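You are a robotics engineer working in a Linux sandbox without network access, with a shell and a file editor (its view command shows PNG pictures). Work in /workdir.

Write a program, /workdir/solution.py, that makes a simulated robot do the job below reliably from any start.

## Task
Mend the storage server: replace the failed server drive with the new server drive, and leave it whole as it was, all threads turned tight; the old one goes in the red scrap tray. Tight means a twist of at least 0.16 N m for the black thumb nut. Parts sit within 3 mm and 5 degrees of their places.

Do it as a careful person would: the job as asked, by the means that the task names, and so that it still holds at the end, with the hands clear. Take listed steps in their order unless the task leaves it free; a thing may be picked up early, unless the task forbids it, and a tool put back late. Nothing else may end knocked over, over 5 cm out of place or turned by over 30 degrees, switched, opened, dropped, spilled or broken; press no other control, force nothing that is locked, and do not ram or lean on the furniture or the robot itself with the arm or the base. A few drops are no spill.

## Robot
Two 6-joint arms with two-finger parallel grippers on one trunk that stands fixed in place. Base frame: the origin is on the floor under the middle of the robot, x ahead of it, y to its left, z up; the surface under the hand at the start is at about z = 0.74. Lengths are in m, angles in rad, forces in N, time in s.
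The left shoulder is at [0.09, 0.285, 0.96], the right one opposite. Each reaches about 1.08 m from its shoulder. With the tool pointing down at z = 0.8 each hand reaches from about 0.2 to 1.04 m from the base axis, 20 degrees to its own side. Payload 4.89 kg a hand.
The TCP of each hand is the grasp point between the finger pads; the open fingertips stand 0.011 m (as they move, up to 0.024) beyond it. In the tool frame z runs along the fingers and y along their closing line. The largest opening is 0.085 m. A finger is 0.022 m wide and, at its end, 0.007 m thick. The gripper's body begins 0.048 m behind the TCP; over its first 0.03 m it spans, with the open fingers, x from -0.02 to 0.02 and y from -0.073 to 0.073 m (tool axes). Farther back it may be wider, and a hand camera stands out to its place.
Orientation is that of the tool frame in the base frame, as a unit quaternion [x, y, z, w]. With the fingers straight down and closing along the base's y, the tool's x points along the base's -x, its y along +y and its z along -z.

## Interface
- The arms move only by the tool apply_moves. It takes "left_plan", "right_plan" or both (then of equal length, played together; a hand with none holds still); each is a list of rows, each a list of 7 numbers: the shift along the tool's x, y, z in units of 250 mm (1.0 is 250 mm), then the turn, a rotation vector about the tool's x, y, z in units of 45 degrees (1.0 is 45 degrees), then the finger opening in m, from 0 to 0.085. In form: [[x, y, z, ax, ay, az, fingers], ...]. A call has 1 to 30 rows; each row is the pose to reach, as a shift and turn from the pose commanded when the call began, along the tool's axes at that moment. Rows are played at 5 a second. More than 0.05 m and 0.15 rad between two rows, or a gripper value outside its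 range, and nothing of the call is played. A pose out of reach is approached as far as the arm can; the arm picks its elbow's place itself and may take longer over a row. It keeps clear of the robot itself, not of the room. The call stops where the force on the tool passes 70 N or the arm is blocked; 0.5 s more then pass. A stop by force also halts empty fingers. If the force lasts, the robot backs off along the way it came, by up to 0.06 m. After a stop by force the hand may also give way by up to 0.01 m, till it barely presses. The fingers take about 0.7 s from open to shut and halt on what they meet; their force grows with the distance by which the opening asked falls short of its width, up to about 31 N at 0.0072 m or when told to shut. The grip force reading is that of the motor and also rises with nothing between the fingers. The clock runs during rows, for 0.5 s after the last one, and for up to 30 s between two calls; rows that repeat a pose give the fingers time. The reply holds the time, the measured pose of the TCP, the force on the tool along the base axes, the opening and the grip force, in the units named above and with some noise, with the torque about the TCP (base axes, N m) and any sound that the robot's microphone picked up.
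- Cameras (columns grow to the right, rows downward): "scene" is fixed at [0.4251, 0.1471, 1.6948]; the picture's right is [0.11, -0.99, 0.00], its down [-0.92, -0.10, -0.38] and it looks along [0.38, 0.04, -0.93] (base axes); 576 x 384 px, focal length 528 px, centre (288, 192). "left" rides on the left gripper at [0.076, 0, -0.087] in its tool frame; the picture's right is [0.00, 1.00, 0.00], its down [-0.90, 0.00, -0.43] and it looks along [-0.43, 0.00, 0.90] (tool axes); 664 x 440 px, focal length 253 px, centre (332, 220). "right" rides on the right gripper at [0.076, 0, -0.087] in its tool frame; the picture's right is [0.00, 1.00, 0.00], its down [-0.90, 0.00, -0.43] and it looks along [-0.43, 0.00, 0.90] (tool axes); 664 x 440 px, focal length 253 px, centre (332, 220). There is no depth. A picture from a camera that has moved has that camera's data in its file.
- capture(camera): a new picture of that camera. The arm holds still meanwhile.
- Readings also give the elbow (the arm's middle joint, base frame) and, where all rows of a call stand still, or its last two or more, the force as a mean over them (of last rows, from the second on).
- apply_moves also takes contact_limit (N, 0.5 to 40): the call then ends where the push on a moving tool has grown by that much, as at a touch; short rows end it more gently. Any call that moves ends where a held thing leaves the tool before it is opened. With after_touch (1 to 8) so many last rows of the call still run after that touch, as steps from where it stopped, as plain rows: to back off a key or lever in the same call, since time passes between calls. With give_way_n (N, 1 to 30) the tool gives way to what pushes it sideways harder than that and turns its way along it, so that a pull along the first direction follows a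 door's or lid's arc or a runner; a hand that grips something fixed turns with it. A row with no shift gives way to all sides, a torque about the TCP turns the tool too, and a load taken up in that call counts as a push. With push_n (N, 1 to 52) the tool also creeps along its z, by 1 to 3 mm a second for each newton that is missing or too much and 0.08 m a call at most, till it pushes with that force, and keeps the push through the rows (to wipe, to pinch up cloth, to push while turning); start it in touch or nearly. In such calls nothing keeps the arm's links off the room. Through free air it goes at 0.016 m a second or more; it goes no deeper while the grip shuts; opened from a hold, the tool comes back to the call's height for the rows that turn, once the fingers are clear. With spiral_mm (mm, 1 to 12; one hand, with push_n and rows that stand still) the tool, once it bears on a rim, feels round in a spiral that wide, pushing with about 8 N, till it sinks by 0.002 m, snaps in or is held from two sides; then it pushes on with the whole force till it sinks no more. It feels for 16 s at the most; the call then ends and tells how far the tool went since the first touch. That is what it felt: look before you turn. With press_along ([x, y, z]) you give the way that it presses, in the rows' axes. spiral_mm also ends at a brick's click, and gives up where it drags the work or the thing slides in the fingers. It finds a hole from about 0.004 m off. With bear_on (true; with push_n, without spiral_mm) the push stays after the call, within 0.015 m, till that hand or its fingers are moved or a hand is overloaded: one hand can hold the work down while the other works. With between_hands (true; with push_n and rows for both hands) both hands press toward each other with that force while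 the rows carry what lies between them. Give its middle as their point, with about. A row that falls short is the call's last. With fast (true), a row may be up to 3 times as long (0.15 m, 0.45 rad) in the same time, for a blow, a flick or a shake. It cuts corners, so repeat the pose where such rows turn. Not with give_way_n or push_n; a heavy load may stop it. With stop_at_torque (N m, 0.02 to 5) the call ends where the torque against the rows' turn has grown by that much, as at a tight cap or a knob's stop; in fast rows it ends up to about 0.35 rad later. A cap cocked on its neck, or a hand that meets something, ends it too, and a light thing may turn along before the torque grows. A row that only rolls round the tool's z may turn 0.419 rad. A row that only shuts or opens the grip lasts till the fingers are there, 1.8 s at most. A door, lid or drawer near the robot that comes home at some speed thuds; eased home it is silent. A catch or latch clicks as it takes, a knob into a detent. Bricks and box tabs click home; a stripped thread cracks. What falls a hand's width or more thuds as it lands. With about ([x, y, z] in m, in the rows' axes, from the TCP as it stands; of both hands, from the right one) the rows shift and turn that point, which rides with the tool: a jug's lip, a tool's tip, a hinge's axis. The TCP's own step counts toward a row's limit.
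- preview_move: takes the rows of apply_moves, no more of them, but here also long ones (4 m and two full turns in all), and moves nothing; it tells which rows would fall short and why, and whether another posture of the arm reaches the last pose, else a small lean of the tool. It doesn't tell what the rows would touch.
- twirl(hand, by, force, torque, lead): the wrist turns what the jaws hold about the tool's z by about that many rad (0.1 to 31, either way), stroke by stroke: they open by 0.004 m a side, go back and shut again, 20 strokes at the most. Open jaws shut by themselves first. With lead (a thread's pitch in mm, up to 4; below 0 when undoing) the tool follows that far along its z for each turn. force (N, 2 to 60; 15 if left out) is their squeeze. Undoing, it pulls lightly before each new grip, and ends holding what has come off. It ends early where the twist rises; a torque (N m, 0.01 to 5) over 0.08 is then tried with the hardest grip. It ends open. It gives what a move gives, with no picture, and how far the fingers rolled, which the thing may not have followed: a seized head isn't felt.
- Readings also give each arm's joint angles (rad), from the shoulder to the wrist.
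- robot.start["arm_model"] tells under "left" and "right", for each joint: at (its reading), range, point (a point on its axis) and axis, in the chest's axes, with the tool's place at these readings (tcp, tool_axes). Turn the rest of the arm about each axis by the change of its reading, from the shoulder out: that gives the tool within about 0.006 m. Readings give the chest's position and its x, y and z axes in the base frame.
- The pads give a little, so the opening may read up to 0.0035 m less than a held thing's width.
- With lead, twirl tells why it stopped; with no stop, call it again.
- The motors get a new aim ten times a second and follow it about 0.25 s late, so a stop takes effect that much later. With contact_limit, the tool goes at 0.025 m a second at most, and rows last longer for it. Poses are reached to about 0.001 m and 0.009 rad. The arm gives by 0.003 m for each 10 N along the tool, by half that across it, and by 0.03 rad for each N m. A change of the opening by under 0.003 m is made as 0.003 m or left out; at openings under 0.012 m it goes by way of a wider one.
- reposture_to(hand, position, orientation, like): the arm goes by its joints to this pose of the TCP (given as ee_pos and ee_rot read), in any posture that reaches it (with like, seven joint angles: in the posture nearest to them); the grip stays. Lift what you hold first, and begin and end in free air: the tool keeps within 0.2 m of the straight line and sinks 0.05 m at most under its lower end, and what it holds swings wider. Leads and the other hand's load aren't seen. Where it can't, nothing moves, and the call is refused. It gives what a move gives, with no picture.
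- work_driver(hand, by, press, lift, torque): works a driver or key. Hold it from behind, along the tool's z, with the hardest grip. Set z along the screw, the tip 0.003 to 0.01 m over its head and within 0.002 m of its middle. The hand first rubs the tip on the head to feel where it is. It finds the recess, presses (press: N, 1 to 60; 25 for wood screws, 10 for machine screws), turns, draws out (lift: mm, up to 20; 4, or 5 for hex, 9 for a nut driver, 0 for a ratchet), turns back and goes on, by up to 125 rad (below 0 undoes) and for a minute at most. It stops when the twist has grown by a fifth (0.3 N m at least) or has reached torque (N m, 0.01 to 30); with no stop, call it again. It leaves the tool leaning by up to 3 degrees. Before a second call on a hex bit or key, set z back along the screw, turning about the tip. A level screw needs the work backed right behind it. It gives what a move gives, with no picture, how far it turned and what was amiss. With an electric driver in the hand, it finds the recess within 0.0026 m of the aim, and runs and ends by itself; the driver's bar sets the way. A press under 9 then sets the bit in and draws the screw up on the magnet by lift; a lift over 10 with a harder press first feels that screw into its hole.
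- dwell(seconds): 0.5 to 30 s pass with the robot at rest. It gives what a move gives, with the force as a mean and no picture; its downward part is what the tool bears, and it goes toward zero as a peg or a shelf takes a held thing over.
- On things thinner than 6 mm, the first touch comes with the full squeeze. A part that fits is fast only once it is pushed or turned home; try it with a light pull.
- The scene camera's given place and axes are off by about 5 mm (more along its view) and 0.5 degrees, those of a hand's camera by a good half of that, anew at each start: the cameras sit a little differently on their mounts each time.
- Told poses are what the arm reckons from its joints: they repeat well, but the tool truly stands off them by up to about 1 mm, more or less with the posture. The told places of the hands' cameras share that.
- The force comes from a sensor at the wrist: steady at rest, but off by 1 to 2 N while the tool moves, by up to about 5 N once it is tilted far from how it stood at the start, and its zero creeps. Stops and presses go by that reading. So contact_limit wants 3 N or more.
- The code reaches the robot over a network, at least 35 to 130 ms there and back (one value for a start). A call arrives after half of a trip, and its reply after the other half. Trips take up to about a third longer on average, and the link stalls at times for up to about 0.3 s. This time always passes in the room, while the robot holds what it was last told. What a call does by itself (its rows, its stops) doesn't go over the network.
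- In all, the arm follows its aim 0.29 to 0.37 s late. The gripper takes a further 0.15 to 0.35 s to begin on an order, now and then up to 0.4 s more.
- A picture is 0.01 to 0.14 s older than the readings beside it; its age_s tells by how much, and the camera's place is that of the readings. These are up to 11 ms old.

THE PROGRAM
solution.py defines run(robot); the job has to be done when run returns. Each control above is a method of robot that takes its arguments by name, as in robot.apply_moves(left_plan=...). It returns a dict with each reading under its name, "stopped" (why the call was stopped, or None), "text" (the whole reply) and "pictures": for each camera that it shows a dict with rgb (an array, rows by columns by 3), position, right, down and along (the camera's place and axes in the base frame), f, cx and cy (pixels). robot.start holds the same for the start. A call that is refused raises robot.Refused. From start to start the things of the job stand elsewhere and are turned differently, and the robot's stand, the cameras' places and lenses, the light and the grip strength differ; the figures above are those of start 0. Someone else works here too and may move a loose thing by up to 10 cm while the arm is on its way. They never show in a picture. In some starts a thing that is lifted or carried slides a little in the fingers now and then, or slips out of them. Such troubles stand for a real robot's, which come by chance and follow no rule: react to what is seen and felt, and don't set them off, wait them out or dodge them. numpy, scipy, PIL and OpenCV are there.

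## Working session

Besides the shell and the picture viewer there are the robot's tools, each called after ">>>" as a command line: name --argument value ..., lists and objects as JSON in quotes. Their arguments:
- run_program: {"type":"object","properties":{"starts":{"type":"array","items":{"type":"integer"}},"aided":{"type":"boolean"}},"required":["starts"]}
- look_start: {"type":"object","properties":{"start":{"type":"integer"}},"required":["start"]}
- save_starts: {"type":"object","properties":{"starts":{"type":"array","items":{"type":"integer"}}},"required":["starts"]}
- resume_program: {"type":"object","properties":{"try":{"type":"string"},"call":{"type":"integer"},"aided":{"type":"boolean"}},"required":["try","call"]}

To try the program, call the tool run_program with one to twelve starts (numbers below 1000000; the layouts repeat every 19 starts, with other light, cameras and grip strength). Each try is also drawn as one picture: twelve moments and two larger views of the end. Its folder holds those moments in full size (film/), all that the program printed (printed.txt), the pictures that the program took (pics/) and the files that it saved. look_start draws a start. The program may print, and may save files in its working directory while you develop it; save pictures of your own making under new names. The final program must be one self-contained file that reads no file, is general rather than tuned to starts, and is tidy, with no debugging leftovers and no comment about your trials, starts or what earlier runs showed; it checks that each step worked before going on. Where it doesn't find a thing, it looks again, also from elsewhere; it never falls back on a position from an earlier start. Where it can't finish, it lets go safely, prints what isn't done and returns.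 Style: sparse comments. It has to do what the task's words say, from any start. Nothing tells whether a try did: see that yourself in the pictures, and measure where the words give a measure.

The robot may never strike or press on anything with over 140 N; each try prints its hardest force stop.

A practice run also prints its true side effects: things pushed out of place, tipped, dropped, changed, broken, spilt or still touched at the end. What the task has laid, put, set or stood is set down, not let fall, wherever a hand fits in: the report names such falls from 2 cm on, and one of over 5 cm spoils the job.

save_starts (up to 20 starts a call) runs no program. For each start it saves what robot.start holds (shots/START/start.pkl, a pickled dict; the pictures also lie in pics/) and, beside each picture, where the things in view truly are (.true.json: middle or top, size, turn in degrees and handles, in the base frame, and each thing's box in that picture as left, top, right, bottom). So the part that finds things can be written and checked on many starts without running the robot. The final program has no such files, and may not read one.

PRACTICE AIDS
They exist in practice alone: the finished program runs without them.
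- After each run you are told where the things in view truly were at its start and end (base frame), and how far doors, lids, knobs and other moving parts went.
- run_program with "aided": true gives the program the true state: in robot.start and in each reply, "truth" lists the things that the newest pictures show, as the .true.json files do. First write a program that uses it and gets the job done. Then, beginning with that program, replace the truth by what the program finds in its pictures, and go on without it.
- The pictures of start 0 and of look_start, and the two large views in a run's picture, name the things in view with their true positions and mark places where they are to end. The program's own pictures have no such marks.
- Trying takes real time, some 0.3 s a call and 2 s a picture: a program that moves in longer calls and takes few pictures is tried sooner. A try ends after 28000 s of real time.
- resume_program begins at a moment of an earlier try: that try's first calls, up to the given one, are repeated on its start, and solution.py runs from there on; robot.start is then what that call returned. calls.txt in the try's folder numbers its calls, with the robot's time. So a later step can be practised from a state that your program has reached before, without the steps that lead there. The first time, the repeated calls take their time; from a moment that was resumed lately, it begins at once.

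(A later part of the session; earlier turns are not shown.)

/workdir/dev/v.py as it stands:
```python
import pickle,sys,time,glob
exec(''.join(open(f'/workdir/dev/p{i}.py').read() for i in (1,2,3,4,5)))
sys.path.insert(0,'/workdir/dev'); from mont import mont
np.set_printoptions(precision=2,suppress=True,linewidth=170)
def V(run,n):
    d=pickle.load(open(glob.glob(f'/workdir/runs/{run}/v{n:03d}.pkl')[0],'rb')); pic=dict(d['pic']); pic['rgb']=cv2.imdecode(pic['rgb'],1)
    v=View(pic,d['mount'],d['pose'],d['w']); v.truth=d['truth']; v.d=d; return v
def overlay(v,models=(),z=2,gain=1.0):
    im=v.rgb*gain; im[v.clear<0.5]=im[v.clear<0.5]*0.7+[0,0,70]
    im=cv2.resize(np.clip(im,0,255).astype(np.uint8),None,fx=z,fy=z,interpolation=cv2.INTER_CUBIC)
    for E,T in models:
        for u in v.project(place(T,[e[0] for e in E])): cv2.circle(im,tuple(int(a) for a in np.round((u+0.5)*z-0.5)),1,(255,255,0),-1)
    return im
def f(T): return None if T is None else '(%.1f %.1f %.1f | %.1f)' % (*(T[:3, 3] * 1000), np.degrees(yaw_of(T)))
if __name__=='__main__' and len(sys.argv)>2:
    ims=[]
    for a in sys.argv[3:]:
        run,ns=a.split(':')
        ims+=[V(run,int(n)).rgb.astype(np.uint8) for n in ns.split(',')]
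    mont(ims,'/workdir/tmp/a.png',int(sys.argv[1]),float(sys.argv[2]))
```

```bash
cd /workdir && cat dev/L; grep -n "step\|=====" runs/017_start1/log.txt; grep LOOK runs/017_start1/log.txt | cut -c1-110 | awk '{print $1,$2,$4,$5,$6,$7,$8,$9,$10}' | head -70
```

```text
#!/bin/bash
awk -v a=$2 -v b=$3 '($1+0>=a && $1+0<=b)' /workdir/runs/$1/log.txt | sed 's/ ln -\?0 / /; s/<attempt[a-z<]*//; s/  */ /g' | cut -c1-${4:-170}
3:===== step 1 finding the parts
8:===== step 2 checking the left camera
31:===== step 3 checking the right camera
54:===== step 4 finding free bench
59:===== step 5 taking off a nut
78:===== step 6 taking off a nut
98:===== step 7 taking off the hood
118:===== step 8 finding the failed drive
124:===== step 9 scrapping the failed drive
147:===== step 10 fitting the new drive
183:===== step 11 putting on the hood
228:===== step 12 tightening a nut
262:===== tightening a nut: it does not keep still
284:===== tightening a nut: it does not keep still
306:===== tightening a nut: it does not keep still
307:===== NOT DONE tightening a nut
3 4 v001 storage_server(816 63 804|20) hood(816 63 844|20)
4 4 v002 storage_server(816 63 804|20) hood(816 63 844|20)
7 12 v003 storage_server(816 63 804|20) hood(816 63 844|20)
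9 15 v004 storage_server(816 63 804|20) hood(816 63 844|20)
11 18 v005 storage_server(816 63 804|20) hood(816 63 844|20)
13 22 v006 storage_server(816 63 804|20) hood(816 63 844|20)
15 26 v007 storage_server(816 63 804|20) hood(816 63 844|20)
18 35 v008 storage_server(816 63 804|20) hood(816 63 844|20)
20 39 v009 storage_server(816 63 804|20) hood(816 63 844|20)
22 42 v010 storage_server(816 63 804|20) hood(816 63 844|20)
24 46 v011 storage_server(816 63 804|20) hood(816 63 844|20)
26 49 v012 storage_server(816 63 804|20) hood(816 63 844|20)
29 56 v013 storage_server(816 63 804|20) hood(816 63 844|20)
30 56 v014 storage_server(816 63 804|20) hood(816 63 844|20)
33 63 v015 storage_server(816 63 804|20) hood(816 63 844|20)
51 312 v016 storage_server(816 63 804|20) hood(816 63 844|20)
69 560 v017 storage_server(816 63 804|20) hood(816 63 844|20)
70 560 v018 storage_server(816 63 804|20) hood(816 63 844|20)
73 568 v019 storage_server(816 63 804|20) hood(816 63 844|20)
86 601 v020 storage_server(816 63 804|20) hood(685 43 774|20)
87 601 v021 storage_server(816 63 804|20) hood(685 43 774|20)
89 605 v022 storage_server(816 63 804|20) hood(685 43 774|20)
92 609 v023 storage_server(816 63 804|20) hood(685 43 774|20)
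100 627 v024 storage_server(816 63 804|20) hood(685 43 774|20)
109 653 v025 storage_server(816 63 804|20) hood(685 43 774|20)
112 657 v026 storage_server(816 63 804|20) hood(685 43 774|20)
119 671 v027 storage_server(798 -10 804|65) hood(640 16 774|14)
121 672 v028 storage_server(798 -10 804|65) hood(640 16 774|14)
123 675 v029 storage_server(798 -10 804|65) hood(640 16 774|14)
125 678 v030 storage_server(798 -10 804|65) hood(640 16 774|14)
129 683 v031 storage_server(798 -10 804|65) hood(640 16 774|14)
138 707 v032 storage_server(798 -10 804|65) hood(640 16 774|14)
140 709 v033 storage_server(798 -10 804|65) hood(640 16 774|14)
143 717 v034 storage_server(798 -10 804|65) hood(640 16 774|14)
146 724 v035 storage_server(798 -10 804|65) hood(640 16 774|14)
152 735 v036 storage_server(798 -10 804|65) hood(744 -128 926|65)
154 737 v037 storage_server(798 -10 804|65) hood(798 -9 926|65)
159 744 v038 storage_server(798 -10 804|65) hood(798 -10 884|65
167 757 v039 storage_server(798 -10 804|65) hood(799 -10 844|65)
169 760 v040 storage_server(798 -10 804|65) hood(799 -10 844|65)
173 770 v041 storage_server(798 -10 804|65) hood(799 -10 844|65)
179 780 v042 storage_server(798 -10 804|65) hood(799 -10 844|65)
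181 782 v043 storage_server(798 -10 804|65) hood(799 -10 844|65)
183 784 v044 storage_server(798 -10 804|65) hood(799 -10 844|65)
185 786 v045 storage_server(798 -10 804|65) hood(799 -10 844|65)
187 788 v046 storage_server(798 -10 804|65) hood(799 -10 844|65)
189 790 v047 storage_server(798 -10 804|65) hood(799 -10 844|65)
191 792 v048 storage_server(798 -10 804|65) hood(799 -10 844|65)
193 794 v049 storage_server(798 -10 804|65) hood(799 -10 844|65)
195 795 v050 storage_server(798 -10 804|65) hood(799 -10 844|65)
197 798 v051 storage_server(798 -10 804|65) hood(799 -10 844|65)
199 800 v052 storage_server(798 -10 804|65) hood(799 -10 844|65)
201 801 v053 storage_server(798 -10 804|65) hood(799 -10 844|65)
203 804 v054 storage_server(798 -10 804|65) hood(799 -10 844|65)
205 806 v055 storage_server(798 -10 804|65) hood(799 -10 844|65)
207 808 v056 storage_server(798 -10 804|65) hood(799 -10 844|65)
209 809 v057 storage_server(798 -10 804|65) hood(799 -10 844|65)
211 811 v058 storage_server(798 -10 804|65) hood(799 -10 844|65)
213 814 v059 storage_server(798 -10 804|65) hood(799 -10 844|65)
215 815 v060 storage_server(798 -10 804|65) hood(799 -10 844|65)
217 817 v061 storage_server(798 -10 804|65) hood(799 -10 844|65)
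219 820 v062 storage_server(798 -10 804|65) hood(799 -10 844|65)
```

View /workdir/runs/017_start1/film.png

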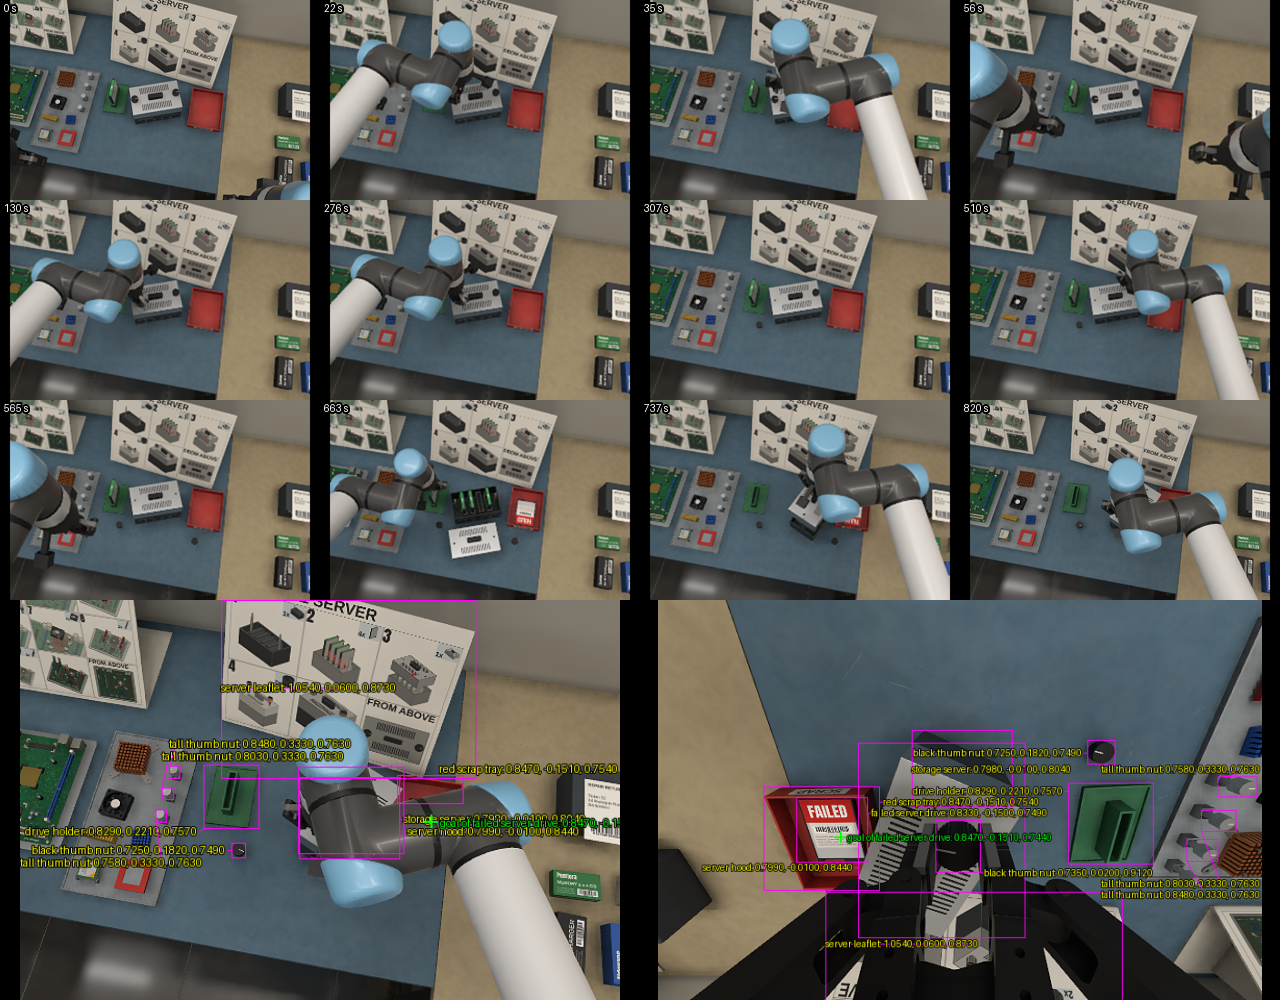

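```bash
cd /workdir && dev/L 017_start1 108 122 260; echo; dev/L 017_start1 168 192 200
```

```text
 108 653 l move<travel<sight (831.0 222.1 929.6 | 3.7) ln 11 F [0.4 1.1 0.5] w 29.9 g 0
 109 653 LOOK v025 storage_server(816 63 804|20) hood(685 43 774|20) drive(829 221 794|3) nut(725 182 749|-13) nut(714 -99 749|15)
 109 653 see_spare (829.6 221.1 844.9 | 2.9) 
 110 656 l move<lower<approach (830.9 220.9 881.6 | 3.2) ln 11 F [-0.2 1.1 1.3] w 29.9 g 0
 111 657 l move<approach<pick_spare (830.9 221.0 881.8 | 3.2) ln 11 F [-0.2 1.1 1.3] w 29.9 g 0
 112 657 LOOK v026 storage_server(816 63 804|20) hood(685 43 774|20) drive(829 221 794|3) nut(725 182 749|-13) nut(714 -99 749|15)
 112 657 see_spare (829.5 220.8 844.9 | 3.0) 
 113 659 l move<approach<pick_spare (830.1 221.0 881.7 | 3.0) ln 11 F [-0.1 0.6 1.2] w 29.9 g 0
 114 661 l move<lower<approach (829.7 221.1 847.1 | 3.0) ln 11 F [0.4 0.6 0.3] w 29.9 g 0
 115 663 l jaws<grasp<pick_spare (829.7 221.1 847.1 | 3.0) ln 11 F [0.4 0.5 0.3] w 9.5 g 42 HELD drive [11. -0. 52.] tilt 0
 116 666 l move<pick_spare<drive_in (829.6 221.1 897.0 | 3.0) ln 11 F [-0.4 0.8 -0.9] w 9.5 g 42 HELD drive [11. -0. 52.] tilt 0
 117 667 l move<rise<travel (829.4 221.1 967.6 | 3.0) ln 11 F [-0.4 0.9 -0.7] w 9.5 g 42 HELD drive [11. -0. 52.] tilt 0
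 118 671 l move<travel<drive_in (716.7 14.1 967.7 | 20.6) ln 11 F [-2.3 8.9 0.8] w 10.0 g 42 HELD drive [10. 1. 53.] tilt 4
 119 671 LOOK v027 storage_server(798 -10 804|65) hood(640 16 774|14) drive(716 17 914|21 tilt 4) nut(725 182 749|-13) nut(714 -99 749|15) failed_drive(833 -150 749|237 tilt 90) leaflet(1054 60 873|-8)
 119 671 held_drive None 
 120 672 l move<travel<drive_in (677.1 34.2 967.1 | 20.1) ln 11 F [-0.6 0.7 -0.5] w 9.5 g 42 HELD drive [10. 0. 53.] tilt 2
 121 672 LOOK v028 storage_server(798 -10 804|65) hood(640 16 774|14) drive(678 33 913|20 tilt 2) nut(725 182 749|-13) nut(714 -99 749|15) failed_drive(833 -150 749|236 tilt 90)
 121 672 held_drive shift [-0.4 0.3 -0.4] rot [ 0.4 -2. -0.1]
 122 675 l move<travel<sight (821.8 48.5 968.6 | 20.1) ln 10 F [-0.1 0.8 -0.1] w 9.5 g 41 HELD drive [10. -0. 54.] tilt 0

 168 760 r move<travel<sight (714.5 -97.9 930.7 | 28.7) F [ 0.2 0.1 -0.2] w 40.5 g 0
 169 760 LOOK v040 storage_server(798 -10 804|65) hood(799 -10 844|65) nut(725 182 749|-13) nut(714 -99 749|15) failed_drive(833 -150 749|236 tilt 90) leaflet(1054 60 873|-8)
 169 760 see_nuts ['(714.3 -98.0 740.9 | -0.0)'] 
 170 765 r move<lower<approach (714.5 -97.9 844.8 | 28.6) F [ 0.3 -0.1 0. ] w 40.5 g 0
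 171 768 r move<lower<approach (714.4 -97.9 802.1 | 28.6) F [ 0.1 -0.3 0.5] w 40.5 g 0
 172 770 r move<approach<pick_nut (714.3 -97.9 802.0 | 28.6) F [ 0.1 -0.3 0.3] w 40.5 g 0
 173 770 LOOK v041 storage_server(798 -10 804|65) hood(799 -10 844|65) nut(725 182 749|-13) nut(714 -99 749|15) failed_drive(833 -150 749|236 tilt 90) leaflet(1054 60 873|-8)
 173 770 see_nuts ['(714.3 -98.0 740.9 | -0.0)'] 
 174 771 r move<approach<pick_nut (714.3 -97.9 802.0 | 28.6) F [ 0.1 -0.3 0.3] w 40.5 g 0
 175 774 r move<lower<approach (714.6 -98.2 767.3 | 28.6) F [0.2 0. 0.3] w 40.5 g 0
 176 775 r jaws<grasp<pick_nut (714.6 -98.2 767.3 | 28.6) F [-0.1 0.1 0.4] w 23.1 g 42 HELD b nut [ 1. -0. 18.] tilt 0
 177 778 r move<rise<travel (714.4 -98.2 929.7 | 28.6) F [ 0.3 -0.1 -0.1] w 23.1 g 42 HELD b nut [ 1. -1. 18.] tilt 0
 178 780 r move<travel<sight (734.7 20.5 930.1 | 0.2) F [0.1 0.1 0.1] w 23.1 g 42 HELD b nut [ 1. -1. 18.] tilt 0
 179 780 LOOK v042 storage_server(798 -10 804|65) hood(799 -10 844|65) nut(725 182 749|-13) nut(734 20 912|-13) failed_drive(833 -150 749|236 tilt 90) leaflet(1054 60 873|-8)
 179 780 see_hood (788.0 -4.4 858.9 | 65.0) 
 180 782 r move<travel<sight (724.2 25.2 930.6 | 0.2) F [ 0.3 -0.2 -0.3] w 23.1 g 42 HELD b nut [ 0. -0. 19.] tilt 0
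 181 782 LOOK v043 storage_server(798 -10 804|65) hood(799 -10 844|65) nut(725 182 749|-13) nut(724 25 912|-13) failed_drive(833 -150 749|236 tilt 90) leaflet(1054 60 873|-8)
 181 782 see_hood None 
 182 784 r move<travel<look_around (787.6 -4.3 1007.7 | 0.2) F [-0.1 0.1 -0.2] w 23.1 g 42 HELD b nut [ 1. -1. 18.] tilt 0
 183 784 LOOK v044 storage_server(798 -10 804|65) hood(799 -10 844|65) nut(725 182 749|-13) nut(787 -5 990|-13) failed_drive(833 -150 749|236 tilt 90) leaflet(1054 60 873|-8)
 183 784 see_hood (798.5 -8.8 858.9 | 65.1) 
 184 786 r move<travel<sight (735.1 20.8 930.3 | -0.2) F [ 0.3 -0.1 -0.4] w 23.1 g 42 HELD b nut [ 0. -1. 18.] tilt 0
 185 786 LOOK v045 storage_server(798 -10 804|65) hood(799 -10 844|65) nut(725 182 749|-13) nut(735 20 912|-14) failed_drive(833 -150 749|236 tilt 90) leaflet(1054 60 873|-8)
 185 786 see_hood (787.8 -3.9 858.9 | 65.0) 
 186 788 r move<travel<sight (724.4 25.2 929.6 | -0.2) F [ 0.6 0. -0. ] w 23.1 g 42 HELD b nut [ 0. -0. 19.] tilt 0
 187 788 LOOK v046 storage_server(798 -10 804|65) hood(799 -10 844|65) nut(725 182 749|-13) nut(724 25 911|-14) failed_drive(833 -150 749|236 tilt 90) leaflet(1054 60 873|-8)
 187 788 see_hood None 
 188 790 r move<travel<look_around (788.0 -4.1 1007.7 | 0.2) F [ 0.3 -0.1 -0.2] w 23.1 g 42 HELD b nut [ 0. 0. 18.] tilt 0
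 189 790 LOOK v047 storage_server(798 -10 804|65) hood(799 -10 844|65) nut(725 182 749|-13) nut(788 -4 990|-13) failed_drive(833 -150 749|236 tilt 90) leaflet(1054 60 873|-8)
 189 790 see_hood (798.5 -9.1 858.9 | 65.1) 
 190 792 r move<travel<sight (734.9 20.3 929.6 | 0.3) F [ 0.5 0. -0.4] w 23.1 g 42 HELD b nut [-0. -0. 18.] tilt 0
 191 792 LOOK v048 storage_server(798 -10 804|65) hood(799 -10 844|65) nut(725 182 749|-13) nut(735 20 912|-13) failed_drive(833 -150 749|236 tilt 90) leaflet(1054 60 873|-8)
 191 792 see_hood (787.5 -4.2 858.9 | 65.0) 
 192 794 r move<travel<sight (734.8 21.3 929.5 | -0.2) F [ 0.3 -0.1 0.1] w 23.1 g 41 HELD b nut [-0. -0. 17.] tilt 0
```

```bash
cd /workdir && dev/L 017_start2 174 192 210; echo; dev/L 017_start13 176 190 210
```

```text
 174 803 l twirl<nut_on (704.6 174.4 887.8 | -159.6) ln -1 F [-0.8 -0.2 0.6] w 35.3 g 0 fingers rolled: 18.5
 175 868 l twirl<nut_on (704.5 174.4 885.8 | -159.4) ln -1 F [-0.6 -0.2 0.7] w 35.3 g 0 fingers rolled: 15.708
 176 903 l twirl<nut_on (704.9 174.4 885.5 | -14.0) ln 1 F [0. 0. 0.6] w 35.3 g 0 fingers rolled: 3.508 stopped: the twist at the wrist rose to the torque asked for
 177 904 l jaws<nut_on (704.9 174.4 885.5 | -14.0) ln 1 F [-0. -0. 0.6] w 40.3 g 0
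 178 906 l move<rise<back_off (705.1 174.4 929.7 | -14.0) ln 1 F [ 0.2 -0.3 0.8] w 40.3 g 0
 179 908 l move<travel<sight (546.9 39.2 930.3 | -0.0) F [-0.2 -0.1 0.5] w 40.3 g 0
 180 908 LOOK v040 storage_server(678 111 804|-23) hood(678 111 844|-23) nut(705 175 867|-30) nut(548 40 749|-15) failed_drive(782 -74 749|264 tilt 90)
 180 908 see_nuts ['(547.3 39.4 740.4 | -0.0)'] 
 181 914 l move<lower<approach (547.3 39.0 844.5 | -0.0) F [-0.7 0.2 0.7] w 40.3 g 0
 182 917 l move<lower<approach (547.2 39.0 801.5 | -0.0) F [0.1 0.2 1.2] w 40.3 g 0
 183 918 l move<approach<pick_nut (547.2 39.0 801.7 | -0.0) F [-0.1 -0.1 1.1] w 40.3 g 0
 184 918 LOOK v041 storage_server(678 111 804|-23) hood(678 111 844|-23) nut(705 175 867|-30) nut(548 40 749|-15) failed_drive(782 -74 749|264 tilt 90)
 184 918 see_nuts ['(547.5 39.5 740.4 | -0.0)'] 
 185 920 l move<approach<pick_nut (547.2 39.0 801.7 | -0.0) F [-0.1 -0.1 1.1] w 40.3 g 0
 186 922 l move<lower<approach (547.3 39.1 774.7 | -0.0) F [ 0. -0.5 0.6] w 40.3 g 0 touch
 187 923 l move<lower<approach (547.4 39.1 778.7 | -0.0) F [-0. -0.3 0.4] w 40.3 g 0
 188 925 l move<lower<approach (548.0 39.6 774.3 | -0.0) F [-0.2 -0.3 0.8] w 40.3 g 0 touch
 189 926 l move<lower<approach (547.1 39.7 778.3 | -0.0) F [-0. -0.1 0.2] w 40.3 g 0
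 190 929 l move<rise<back_off (547.8 39.9 929.9 | -0.0) F [-0.3 0.1 0.4] w 40.3 g 0
 191 930 l move<travel<sight (546.5 39.9 929.8 | -0.0) F [-0.5 -0.1 -0.2] w 40.3 g 0
 192 930 LOOK v042 storage_server(678 111 804|-23) hood(678 111 844|-23) nut(705 175 867|-30) nut(548 40 749|-15) failed_drive(782 -74 749|264 tilt 90)
 192 930 see_nuts ['(547.1 39.4 740.4 | 0.0)'] 

 176 736 l move<approach<pick_nut (634.3 195.6 801.2 | 0.1) F [0.3 0.1 0.7] w 40.3 g 0
 177 738 l move<lower<approach (633.6 195.9 766.5 | 0.1) F [0.4 0.2 0.3] w 40.3 g 0
 178 740 l jaws<grasp<pick_nut (633.5 195.8 766.5 | 0.0) F [0.1 0. 0.5] w 24.1 g 30 HELD b nut [-0. 0. 18.] tilt 0
 179 742 l move<rise<travel (633.8 196.0 930.2 | 0.0) F [ 0.1 -0.1 -0. ] w 24.1 g 31 HELD b nut [-0. -0. 17.] tilt 0
 180 744 l move<travel<sight (722.9 134.8 929.4 | 0.0) F [0.4 0. 0.2] w 24.1 g 31 HELD b nut [-0. 0. 17.] tilt 0
 181 744 LOOK v041 storage_server(723 65 804|0) hood(723 65 844|0) nut(723 135 912|2) nut(613 -64 749|2) failed_drive(733 -123 749|264 tilt 90) leaflet(935 60 873|-2)
 181 744 see_hood (723.2 65.5 858.4 | -0.1) 
 182 746 l move<seat_nut<nut_on (723.5 136.0 909.2 | -0.5) F [ 0.1 -0.2 0. ] w 24.1 g 31 HELD b nut [-1. 0. 17.] tilt 0
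 183 746 LOOK v042 storage_server(723 65 804|0) hood(723 65 844|0) nut(724 136 892|2) nut(613 -64 749|2) failed_drive(733 -123 749|264 tilt 90) leaflet(935 60 873|-2)
 183 746 held_nut shift [ 0.6 -0. -0. ] rot [0. 0. 0.]
 183 746 see_hood (723.2 65.8 858.4 | -0.1) 
 184 747 l move<align<seat_nut (723.1 136.0 901.2 | -0.5) F [0.1 0.3 0.1] w 24.1 g 31 HELD b nut [-1. 0. 17.] tilt 0
 185 750 l move<touch<seat_nut (722.4 135.6 892.2 | -0.3) F [0.1 0.2 0.2] w 24.1 g 31 HELD b nut [-1. -1. 17.] tilt 0 touch
 186 751 l move<rise<back_off (723.0 135.5 930.1 | -0.5) F [-0.2 -0. -0.1] w 24.1 g 31 HELD b nut [-0. 0. 17.] tilt 1
 187 752 l move<travel<sight (723.7 135.1 930.0 | 0.1) F [ 0.1 -0.1 -0.3] w 24.1 g 31 HELD b nut [-0. -0. 17.] tilt 1
 188 752 LOOK v043 storage_server(723 65 804|0) hood(723 65 844|0) nut(724 135 913|2 tilt 1) nut(613 -64 749|2) failed_drive(733 -123 749|264 tilt 90) leaflet(935 60 873|-2)
 188 752 see_hood (722.8 65.7 858.4 | -0.1) 
 189 754 l move<seat_nut<nut_on (723.0 135.6 909.2 | 0.1) F [0.3 0.1 0.1] w 24.1 g 30 HELD b nut [ 0. 0. 17.] tilt 1
 190 754 LOOK v044 storage_server(723 65 804|0) hood(723 65 844|0) nut(723 136 892|2 tilt 1) nut(613 -64 749|2) failed_drive(733 -123 749|264 tilt 90) leaflet(935 60 873|-2)
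 190 754 held_nut shift [ 0.5 -0. -0. ] rot [0. 0. 0.]
 190 754 see_hood (723.3 59.9 858.4 | -0.1) 
```

```bash
cd /workdir && dev/L 017_start10 163 182 190 | grep -v "lower<app"; echo; dev/L 017_start15 172 186 190 | grep -v "lower<app"
```

```text
 163 707 LOOK v037 storage_server(775 62 804|2) hood(775 62 844|2) nut(714 202 749|-25) nut(694 -68 749|11)
 163 707 see_nuts ['(713.8 202.9 739.9 | -0.0)'] 
 164 708 l move<approach<pick_nut (713.6 202.5 801.0 | -57.4) F [-0.3 0.3 0.7] w 40.3 g 0
 166 712 l jaws<grasp<pick_nut (713.3 203.5 765.6 | -56.9) F [-0.6 -0.1 0.3] w 24.1 g 33 HELD b nut [-1. 0. 17.] tilt 0
 167 715 l move<rise<travel (713.3 203.0 930.1 | -56.9) F [-0.7 0.4 -0.5] w 23.1 g 32 HELD b nut [-1. 0. 16.] tilt 0
 168 718 l move<travel<sight (772.5 132.0 930.1 | -0.1) F [-0.6 0.3 0.1] w 23.1 g 33 HELD b nut [-2. -0. 16.] tilt 0
 169 718 LOOK v038 storage_server(775 62 804|2) hood(775 62 844|2) nut(774 132 914|45) nut(694 -68 749|11) failed_drive(834 -123 749|264 tilt 90) leaflet(1081 102 873|0)
 169 718 see_hood (774.6 63.0 857.9 | 1.6) 
 170 719 l move<seat_nut<nut_on (772.5 132.8 908.5 | -0.1) F [-0.3 -0.1 0.2] w 23.1 g 33 HELD b nut [-2. 0. 16.] tilt 0
 171 719 LOOK v039 storage_server(775 62 804|2) hood(775 62 844|2) nut(774 133 892|45) nut(694 -68 749|11) failed_drive(834 -123 749|264 tilt 90)
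 171 719 held_nut shift [1.2 0. 0. ] rot [-0. -0. 0.]
 171 719 see_hood (774.8 62.8 857.9 | 1.6) 
 172 721 l move<align<seat_nut (772.2 132.5 901.1 | -0.1) F [-0.2 0.5 0.1] w 23.1 g 33 HELD b nut [-1. 0. 17.] tilt 0
 173 722 l move<align<seat_nut (772.2 132.5 901.1 | -0.1) F [-0.3 0.6 0.1] w 23.1 g 33 HELD b nut [-1. 0. 17.] tilt 0
 174 723 l move<align<seat_nut (772.1 132.6 901.1 | -0.1) F [-0.3 0.4 0.3] w 23.1 g 33 HELD b nut [-1. 1. 17.] tilt 0
 175 726 l move<touch<seat_nut (771.6 132.5 891.9 | -0.1) F [-0.1 -0.3 0.1] w 23.1 g 33 HELD b nut [-1. -0. 17.] tilt 0 touch
 176 727 l move<rise<back_off (771.5 132.6 929.9 | -0.1) F [-0.8 -0.1 -0.2] w 23.1 g 33 HELD b nut [-1. 0. 17.] tilt 0
 177 728 l move<travel<sight (773.2 133.2 929.6 | -0.1) F [-0.6 -0.3 -0.1] w 23.1 g 33 HELD b nut [-1. -0. 17.] tilt 0
 178 728 LOOK v040 storage_server(775 62 804|2) hood(775 63 844|2) nut(774 133 913|45) nut(694 -68 749|11) failed_drive(834 -123 749|264 tilt 90) leaflet(1081 102 873|0)
 178 728 see_hood (774.9 62.6 857.9 | 1.5) 
 179 730 l move<seat_nut<nut_on (773.2 133.3 908.3 | -0.1) F [-0.6 0.3 0.2] w 23.1 g 33 HELD b nut [-1. -0. 16.] tilt 0
 180 730 LOOK v041 storage_server(775 62 804|2) hood(775 63 844|2) nut(774 133 892|45) nut(694 -68 749|11) failed_drive(834 -123 749|264 tilt 90)
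 180 730 held_nut shift [1.1 0. 0. ] rot [-0. -0. -0.]
 180 730 see_hood (775.0 62.9 857.9 | 1.6) 
 181 731 l move<align<seat_nut (772.1 132.9 901.3 | -0.1) F [-0.3 0.1 0.1] w 23.1 g 33 HELD b nut [-1. 0. 16.] tilt 0
 182 734 l move<touch<seat_nut (771.3 132.0 888.3 | -0.1) F [-0.3 -0.7 1. ] w 23.1 g 33 HELD b nut [-1. 0. 16.] tilt 0 touch

 172 758 l jaws<grasp<pick_nut (592.8 38.9 765.4 | -28.6) F [-0.7 0.8 -0.4] w 23.0 g 40 HELD b nut [-0. 0. 16.] tilt 0
 173 760 l move<rise<travel (592.5 38.2 929.4 | -28.6) F [-1. 0.6 -1.4] w 23.0 g 40 HELD b nut [-0. 0. 16.] tilt 0
 174 762 l move<travel<sight (699.1 39.2 929.9 | 0.1) F [-0.8 0.3 -0.7] w 23.0 g 40 HELD b nut [ 0. -0. 17.] tilt 0
 175 762 LOOK v038 storage_server(693 -29 804|-5) hood(693 -30 844|-5) nut(700 39 913|16) nut(593 100 749|-15) failed_drive(827 -225 749|258 tilt 90)
 175 762 see_hood (693.1 -30.5 857.3 | -4.6) 
 176 764 l move<seat_nut<nut_on (699.2 39.4 908.9 | 0.1) F [-0.2 0.4 -0.7] w 23.0 g 40 HELD b nut [ 0. -0. 17.] tilt 0
 177 764 LOOK v039 storage_server(693 -29 804|-5) hood(693 -30 844|-5) nut(699 39 892|16) nut(593 100 749|-15) failed_drive(827 -225 749|258 tilt 90)
 177 764 held_nut shift [ 0.6 -0. 0. ] rot [ 0. -0. -0.]
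 177 764 see_hood (693.2 -30.6 857.3 | -4.6) 
 178 766 l move<align<seat_nut (698.2 39.1 900.4 | 0.1) F [ 0. 0.8 -1.2] w 23.0 g 40 HELD b nut [ 0. -0. 16.] tilt 0
 179 768 l move<touch<seat_nut (698.3 39.6 891.9 | 0.1) F [-0.7 1.7 0.1] w 23.0 g 40 HELD b nut [ 0. 0. 17.] tilt 0 touch
 180 769 l move<rise<back_off (698.5 38.8 930.3 | 0.1) F [ 0. 1. -0.6] w 23.0 g 40 HELD b nut [-1. 0. 16.] tilt 0
 181 771 l move<travel<sight (698.6 38.9 930.2 | 0.1) F [ 0.4 0.7 -0.7] w 23.0 g 40 HELD b nut [-0. 0. 16.] tilt 0
 182 771 LOOK v040 storage_server(693 -29 804|-5) hood(693 -30 844|-5) nut(699 39 914|16) nut(593 100 749|-15) failed_drive(827 -225 749|258 tilt 90)
 182 771 see_hood (693.1 -30.4 857.3 | -4.6) 
 183 772 l move<seat_nut<nut_on (698.4 38.9 908.1 | 0.1) F [-0.3 0.2 -0.5] w 23.0 g 40 HELD b nut [-1. 0. 16.] tilt 0
 184 772 LOOK v041 storage_server(693 -29 804|-5) hood(693 -30 844|-5) nut(699 39 892|16) nut(593 100 749|-15) failed_drive(827 -225 749|258 tilt 90)
 184 772 held_nut shift [ 0.7 -0. 0. ] rot [ 0. -0. 0.]
 184 772 see_hood (693.0 -30.4 857.3 | -4.6) 
 185 774 l move<align<seat_nut (697.7 39.7 900.1 | 0.1) F [-0.4 0.8 -1. ] w 23.0 g 40 HELD b nut [-0. 0. 16.] tilt 0
 186 776 l move<touch<seat_nut (697.9 40.3 888.4 | 0.1) F [-0.7 1. -0.1] w 23.0 g 39 HELD b nut [-0. -0. 16.] tilt 0 touch
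```

```bash
cd /workdir && dev/L 017_start11 115 133 150 | grep -v "LOOK"; echo; dev/L 017_start13 119 133 150| grep -v "LOOK"; echo; dev/L 017_start17 115 151 150 | grep -v "LOOK\|travel"; python3 dev/v.py 2 1 017_start2:41,42
```

```text
 115 665 l move<travel<drive_in (578.8 103.2 968.4 | -10.2) ln 11 F [ 0.5 -0.8 0. ] w 9.6 g 43 HELD drive [10. 1. 51.] tilt 0
 116 665 held_drive shift [ 0.4 0.2 -0.3] rot [ 0.4 -0.2 -0. ]
 117 668 l move<travel<sight (687.0 82.8 967.3 | -10.2) ln 11 F [ 0.8 -0.6 0.2] w 9.6 g 43 HELD drive [11. 1. 57.] tilt 1
 118 668 see_case (689.6 98.7 858.4 | -10.1) 
 119 669 l move<drive_in (687.3 83.8 967.2 | -10.2) ln 11 F [ 0.4 -0.7 0.1] w 9.6 g 42 HELD drive [11. 0. 57.] tilt 1
 120 672 l move<lower<drive_in (687.2 83.8 927.6 | -10.2) ln 11 F [ 0.7 -0.6 0.1] w 9.6 g 43 HELD drive [11. 0. 57.] tilt 1
 121 673 l move<drive_in (687.2 83.8 927.5 | -10.2) ln 11 F [ 0.7 -0.5 0.4] w 9.6 g 43 HELD drive [11. 0. 58.] tilt 1
 122 673 see_case (689.8 98.8 858.4 | -10.0) 
 123 675 l move<align<drive_in (687.0 83.8 918.8 | -10.2) ln 11 F [ 0.8 -0.7 0.3] w 9.6 g 43 HELD drive [10. 0. 57.] tilt 1
 124 680 l move<drive_in (686.6 84.0 876.2 | -10.2) ln 11 F [ 0.7 -0.8 0.5] w 9.6 g 42 HELD drive [11. 1. 57.] tilt 1
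 125 682 l move<drive_in (686.5 84.1 860.2 | -10.2) ln 11 F [ 0.1 -0.5 0.4] w 9.6 g 43 HELD drive [11. 1. 57.] tilt 1
 126 686 l drive_in (687.5 83.5 857.8 | -10.2) ln 11 F [-2. 0.6 16.6] w 9.6 g 43 HELD drive [11. 1. 57.] tilt 0 heard: snap
 127 688 l move<rise<back_off (687.3 84.1 920.7 | -10.2) ln 11 F [ 0.5 -0.8 -0.2] w 9.6 g 43 HELD drive [12. 1. 56.] tilt 0 heard: pop
 128 689 l move<rise<back_off (687.4 83.0 929.9 | -10.2) ln 11 F [ 0.5 -0.6 -0.1] w 9.6 g 43 HELD drive [12. 1. 57.] tilt 0
 129 691 l move<rise<travel (687.3 82.8 967.6 | -10.2) ln 11 F [ 0.4 -0.5 -0.1] w 9.6 g 43 HELD drive [12. 1. 56.] tilt 0
 130 693 l move<travel<drive_in (578.6 101.9 967.9 | -10.2) ln 11 F [ 0.5 -0.5 -0.1] w 9.6 g 42 HELD drive [12. 1. 57.] tilt 0
 131 693 held_drive shift [-0.1 0.1 -5.8] rot [-0. 0.3 -0. ]
 132 696 l move<travel<sight (687.1 83.4 967.8 | -9.6) ln 12 F [ 0.7 -0.7 0.1] w 9.6 g 43 HELD drive [12. 1. 57.] tilt 0
 133 696 see_case (689.0 98.5 858.4 | -10.3) 

 119 633 l move<drive_in (725.3 49.2 967.2 | 0.6) ln 11 F [-0.1 -0.1 -0.6] w 9.5 g 31 HELD drive [12. -0. 56.] tilt 1
 120 636 l move<lower<drive_in (725.1 49.8 927.5 | 0.6) ln 11 F [-0.2 0.1 -0.7] w 9.5 g 30 HELD drive [11. 0. 56.] tilt 1
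 121 637 l move<drive_in (725.1 49.8 927.7 | 0.6) ln 11 F [-0.3 0.2 -0.7] w 9.5 g 30 HELD drive [11. 0. 57.] tilt 1
 122 637 see_case (724.3 64.9 858.4 | 0.5) 
 123 638 l move<align<drive_in (724.6 50.3 918.5 | 1.0) ln 11 F [ 0.1 0.4 -0.2] w 9.5 g 31 HELD drive [12. -0. 56.] tilt 1
 124 644 l move<drive_in (724.3 50.2 875.6 | 1.0) ln 11 F [ 0.2 0.1 -0.2] w 9.5 g 31 HELD drive [12. 0. 56.] tilt 1
 125 646 l move<drive_in (724.8 50.0 860.7 | 1.0) ln 11 F [ 0.2 -0.1 -0.6] w 9.5 g 30 HELD drive [12. 0. 55.] tilt 1
 126 649 l drive_in (725.7 49.9 856.8 | 1.0) ln 11 F [-2. 1.2 16.5] w 9.5 g 31 HELD drive [13. 0. 55.] tilt 0 heard: snap
 127 651 l move<rise<back_off (725.4 49.8 920.0 | 1.0) ln 11 F [-0.1 0.1 -0.6] w 9.5 g 31 HELD drive [13. 0. 55.] tilt 1 heard: pop
 128 653 l move<rise<back_off (725.5 50.1 929.3 | 1.1) ln 12 F [-0.3 0.2 -1. ] w 9.5 g 31 HELD drive [13. -0. 56.] tilt 0
 129 654 l move<rise<travel (725.6 49.9 967.8 | 1.1) ln 12 F [-0.1 0. -1. ] w 9.5 g 31 HELD drive [13. -0. 55.] tilt 0
 130 656 l move<travel<drive_in (614.7 49.2 967.4 | 0.6) ln 11 F [-0.3 0.2 -0.8] w 9.5 g 30 HELD drive [13. -0. 56.] tilt 1
 131 656 held_drive shift [-0.3 0. -5.1] rot [0.1 0.4 0. ]
 132 658 l move<travel<sight (724.9 49.7 968.1 | 0.6) ln 12 F [ 0.1 0.1 -0.5] w 9.5 g 31 HELD drive [12. 0. 56.] tilt 0
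 133 658 see_case (723.1 65.1 858.4 | 0.2) 

 115 633 l move<pick_spare<drive_in (578.4 160.7 896.4 | 27.5) ln 11 F [ 0.1 -0.1 -0.2] w 9.6 g 37 HELD drive [10. -0. 52.] tilt 0
 118 637 held_drive shift [ 1.2 0.2 -1.4] rot [ 0.1 -0.4 -0. ]
 120 639 see_case (744.6 11.5 859.2 | -14.6) 
 121 641 l move<drive_in (740.0 -3.0 968.5 | -14.6) ln 11 F [-0.3 -0.2 -1. ] w 9.6 g 37 HELD drive [ 9. 0. 53.] tilt 0
 122 644 l move<lower<drive_in (739.8 -2.2 929.9 | -14.2) ln 11 F [ 0.5 -0.7 -0.4] w 9.6 g 36 HELD drive [10. 0. 52.] tilt 0
 123 645 l move<drive_in (739.8 -2.2 929.8 | -14.2) ln 11 F [ 0.4 -0.7 -0.4] w 9.6 g 36 HELD drive [ 9. 0. 52.] tilt 0
 124 645 see_case (744.2 11.5 859.2 | -14.6) 
 125 646 l move<align<drive_in (739.4 -2.4 920.0 | -14.6) ln 11 F [ 0.1 -0.5 -0.2] w 9.6 g 37 HELD drive [ 9. 0. 52.] tilt 1
 126 649 l move<drive_in (740.0 -2.7 906.9 | -14.7) ln 11 F [ 0.5 -0.1 -0.8] w 9.6 g 37 HELD drive [ 9. -0. 52.] tilt 0 touch
 127 650 l move<rise<back_off (739.6 -2.6 930.8 | -14.7) ln 11 F [-0.2 -0.6 -1. ] w 9.6 g 37 HELD drive [ 9. 0. 52.] tilt 1
 130 654 held_drive shift [ 0.1 -0.2 -0. ] rot [-0.2 -0.6 0. ]
 132 656 see_case (744.4 11.3 859.2 | -14.5) 
 133 658 l move<drive_in (739.2 -1.8 967.7 | -14.2) ln 11 F [-0.7 -0.3 0.1] w 9.6 g 37 HELD drive [ 9. 0. 52.] tilt 0
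 134 661 l move<lower<drive_in (739.8 -2.8 929.6 | -14.2) ln 11 F [-0.1 -0.3 -0.1] w 9.6 g 37 HELD drive [ 8. 0. 52.] tilt 0
 135 662 l move<drive_in (739.7 -2.7 929.7 | -14.2) ln 11 F [-0.1 -0.3 -0. ] w 9.6 g 36 HELD drive [ 9. -0. 52.] tilt 0
 136 662 see_case (743.9 11.1 859.2 | -14.6) 
 137 664 l move<align<drive_in (739.0 -2.4 920.4 | -14.7) ln 10 F [-0.5 -0.2 -0.1] w 9.6 g 37 HELD drive [ 9. 1. 53.] tilt 1
 138 666 l move<drive_in (739.5 -2.5 907.8 | -14.7) ln 10 F [ 0.1 -0.3 -0.3] w 9.6 g 37 HELD drive [ 8. 0. 52.] tilt 0 touch
 139 668 l move<rise<back_off (738.9 -2.6 930.0 | -14.6) ln 10 F [ 0.4 -0.8 -1.3] w 9.6 g 37 HELD drive [ 9. 1. 52.] tilt 0
 142 671 held_drive shift [-0.5 0.1 -0. ] rot [ 0.1 -0.5 -0. ]
 144 674 see_case (744.4 11.4 859.2 | -14.6) 
 145 675 l move<drive_in (739.5 -3.1 967.8 | -14.2) ln 10 F [-0.1 -0.1 -0.4] w 9.6 g 37 HELD drive [ 8. 0. 52.] tilt 0
 146 678 l move<lower<drive_in (740.6 -2.6 929.4 | -14.2) ln 10 F [-0.2 -0.3 0.5] w 9.6 g 36 HELD drive [ 9. 1. 53.] tilt 0
 147 679 l move<drive_in (740.6 -2.6 929.7 | -14.2) ln 10 F [-0.2 -0.5 0.5] w 9.6 g 37 HELD drive [ 9. 1. 52.] tilt 0
 148 679 see_case (744.2 11.2 859.2 | -14.6) 
 149 681 l move<align<drive_in (739.6 -2.5 920.9 | -14.6) ln 10 F [ 0.1 -0.3 0. ] w 9.6 g 37 HELD drive [ 9. 1. 52.] tilt 0
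 150 682 l move<align<drive_in (739.6 -2.5 920.9 | -14.6) ln 10 F [ 0.1 -0.3 0.2] w 9.6 g 37 HELD drive [ 9. 1. 52.] tilt 0
 151 684 l move<align<drive_in (740.5 -2.6 920.5 | -14.6) ln 10 F [-0.1 -0.4 0.3] w 9.6 g 37 HELD drive [ 9. 1. 52.] tilt 0
```

View /workdir/tmp/a.png

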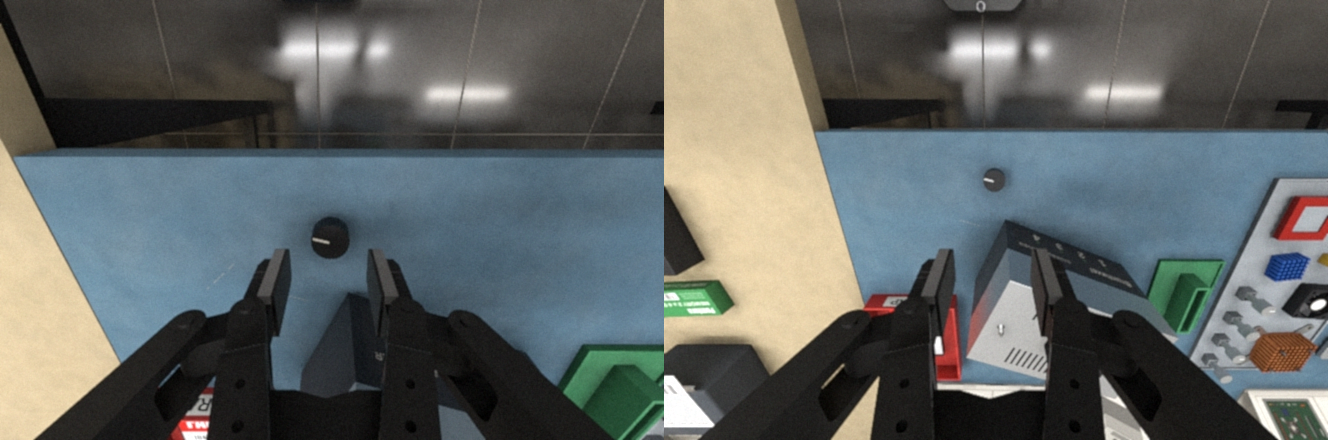

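```bash
cd /workdir && grep -n "set_down" runs/017_start2/log.txt | cut -c1-150 | head -8; ls runs/017_start2/ runs/017_start2/film | grep -v "^v0\|state" | tr '\n' ' '; sed -n 185,189p runs/017_start2/calls.txt | cut -c1-400
```

```text
71:  41  268 l move<travel<set_down (596.7 190.0 929.8 | 0.2) ln 0 F [0.  0.3 0.3] w 23.2 g 44 HELD b nut [-0.  0. 20.] tilt 1
72:  42  273 l move<lower<set_down (597.4 189.6 844.1 | 0.2) ln 0 F [-0.5  0.2  1.3] w 23.2 g 43 HELD b nut [-1.  0. 20.] tilt 1
73:  43  277 l move<lower<set_down (597.5 189.3 781.2 | 0.2) ln 0 F [0.3 0.4 0.6] w 23.2 g 44 HELD b nut [-0.  1. 20.] tilt 1
74:  44  280 l move<touch<set_down (596.6 189.8 769.2 | 0.2) ln 0 F [0.  0.1 1.6] w 23.2 g 44 HELD b nut [-0.  0. 20.] tilt 1 touch
75:  45  282 l jaws<set_down<nut_off (596.5 189.8 769.2 | 0.2) ln 0 F [-0.2  0.2  1.1] w 40.3 g 0
88:  56  493 l move<travel<set_down (546.7 39.6 930.1 | 0.2) ln -0 F [ 0.4  0.3 -0. ] w 23.2 g 44 HELD b nut [-0.  0. 16.] tilt 1
89:  57  498 l move<lower<set_down (547.0 39.6 844.2 | 0.2) ln -0 F [-0.4  0.2  0.4] w 23.2 g 44 HELD b nut [-0.  0. 17.] tilt 1
90:  58  502 l move<lower<set_down (547.1 40.0 781.3 | -0.0) ln -0 F [-0.2 -0.2  0.8] w 23.2 g 43 HELD b nut [-1.  0. 16.] tilt 0
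runs/017_start2/: calls.txt film film.png log.txt pics printed.txt solution.py  runs/017_start2/film: 00_0s.png 01_22s.png 02_38s.png 03_60s.png 04_199s.png 05_273s.png 06_423s.png 07_512s.png 08_605s.png 09_707s.png 10_867s.png 11_970s.png 185 919.6 s apply_moves
186 922.0 s apply_moves
187 923.4 s apply_moves
188 924.8 s apply_moves
189 926.1 s apply_moves
```

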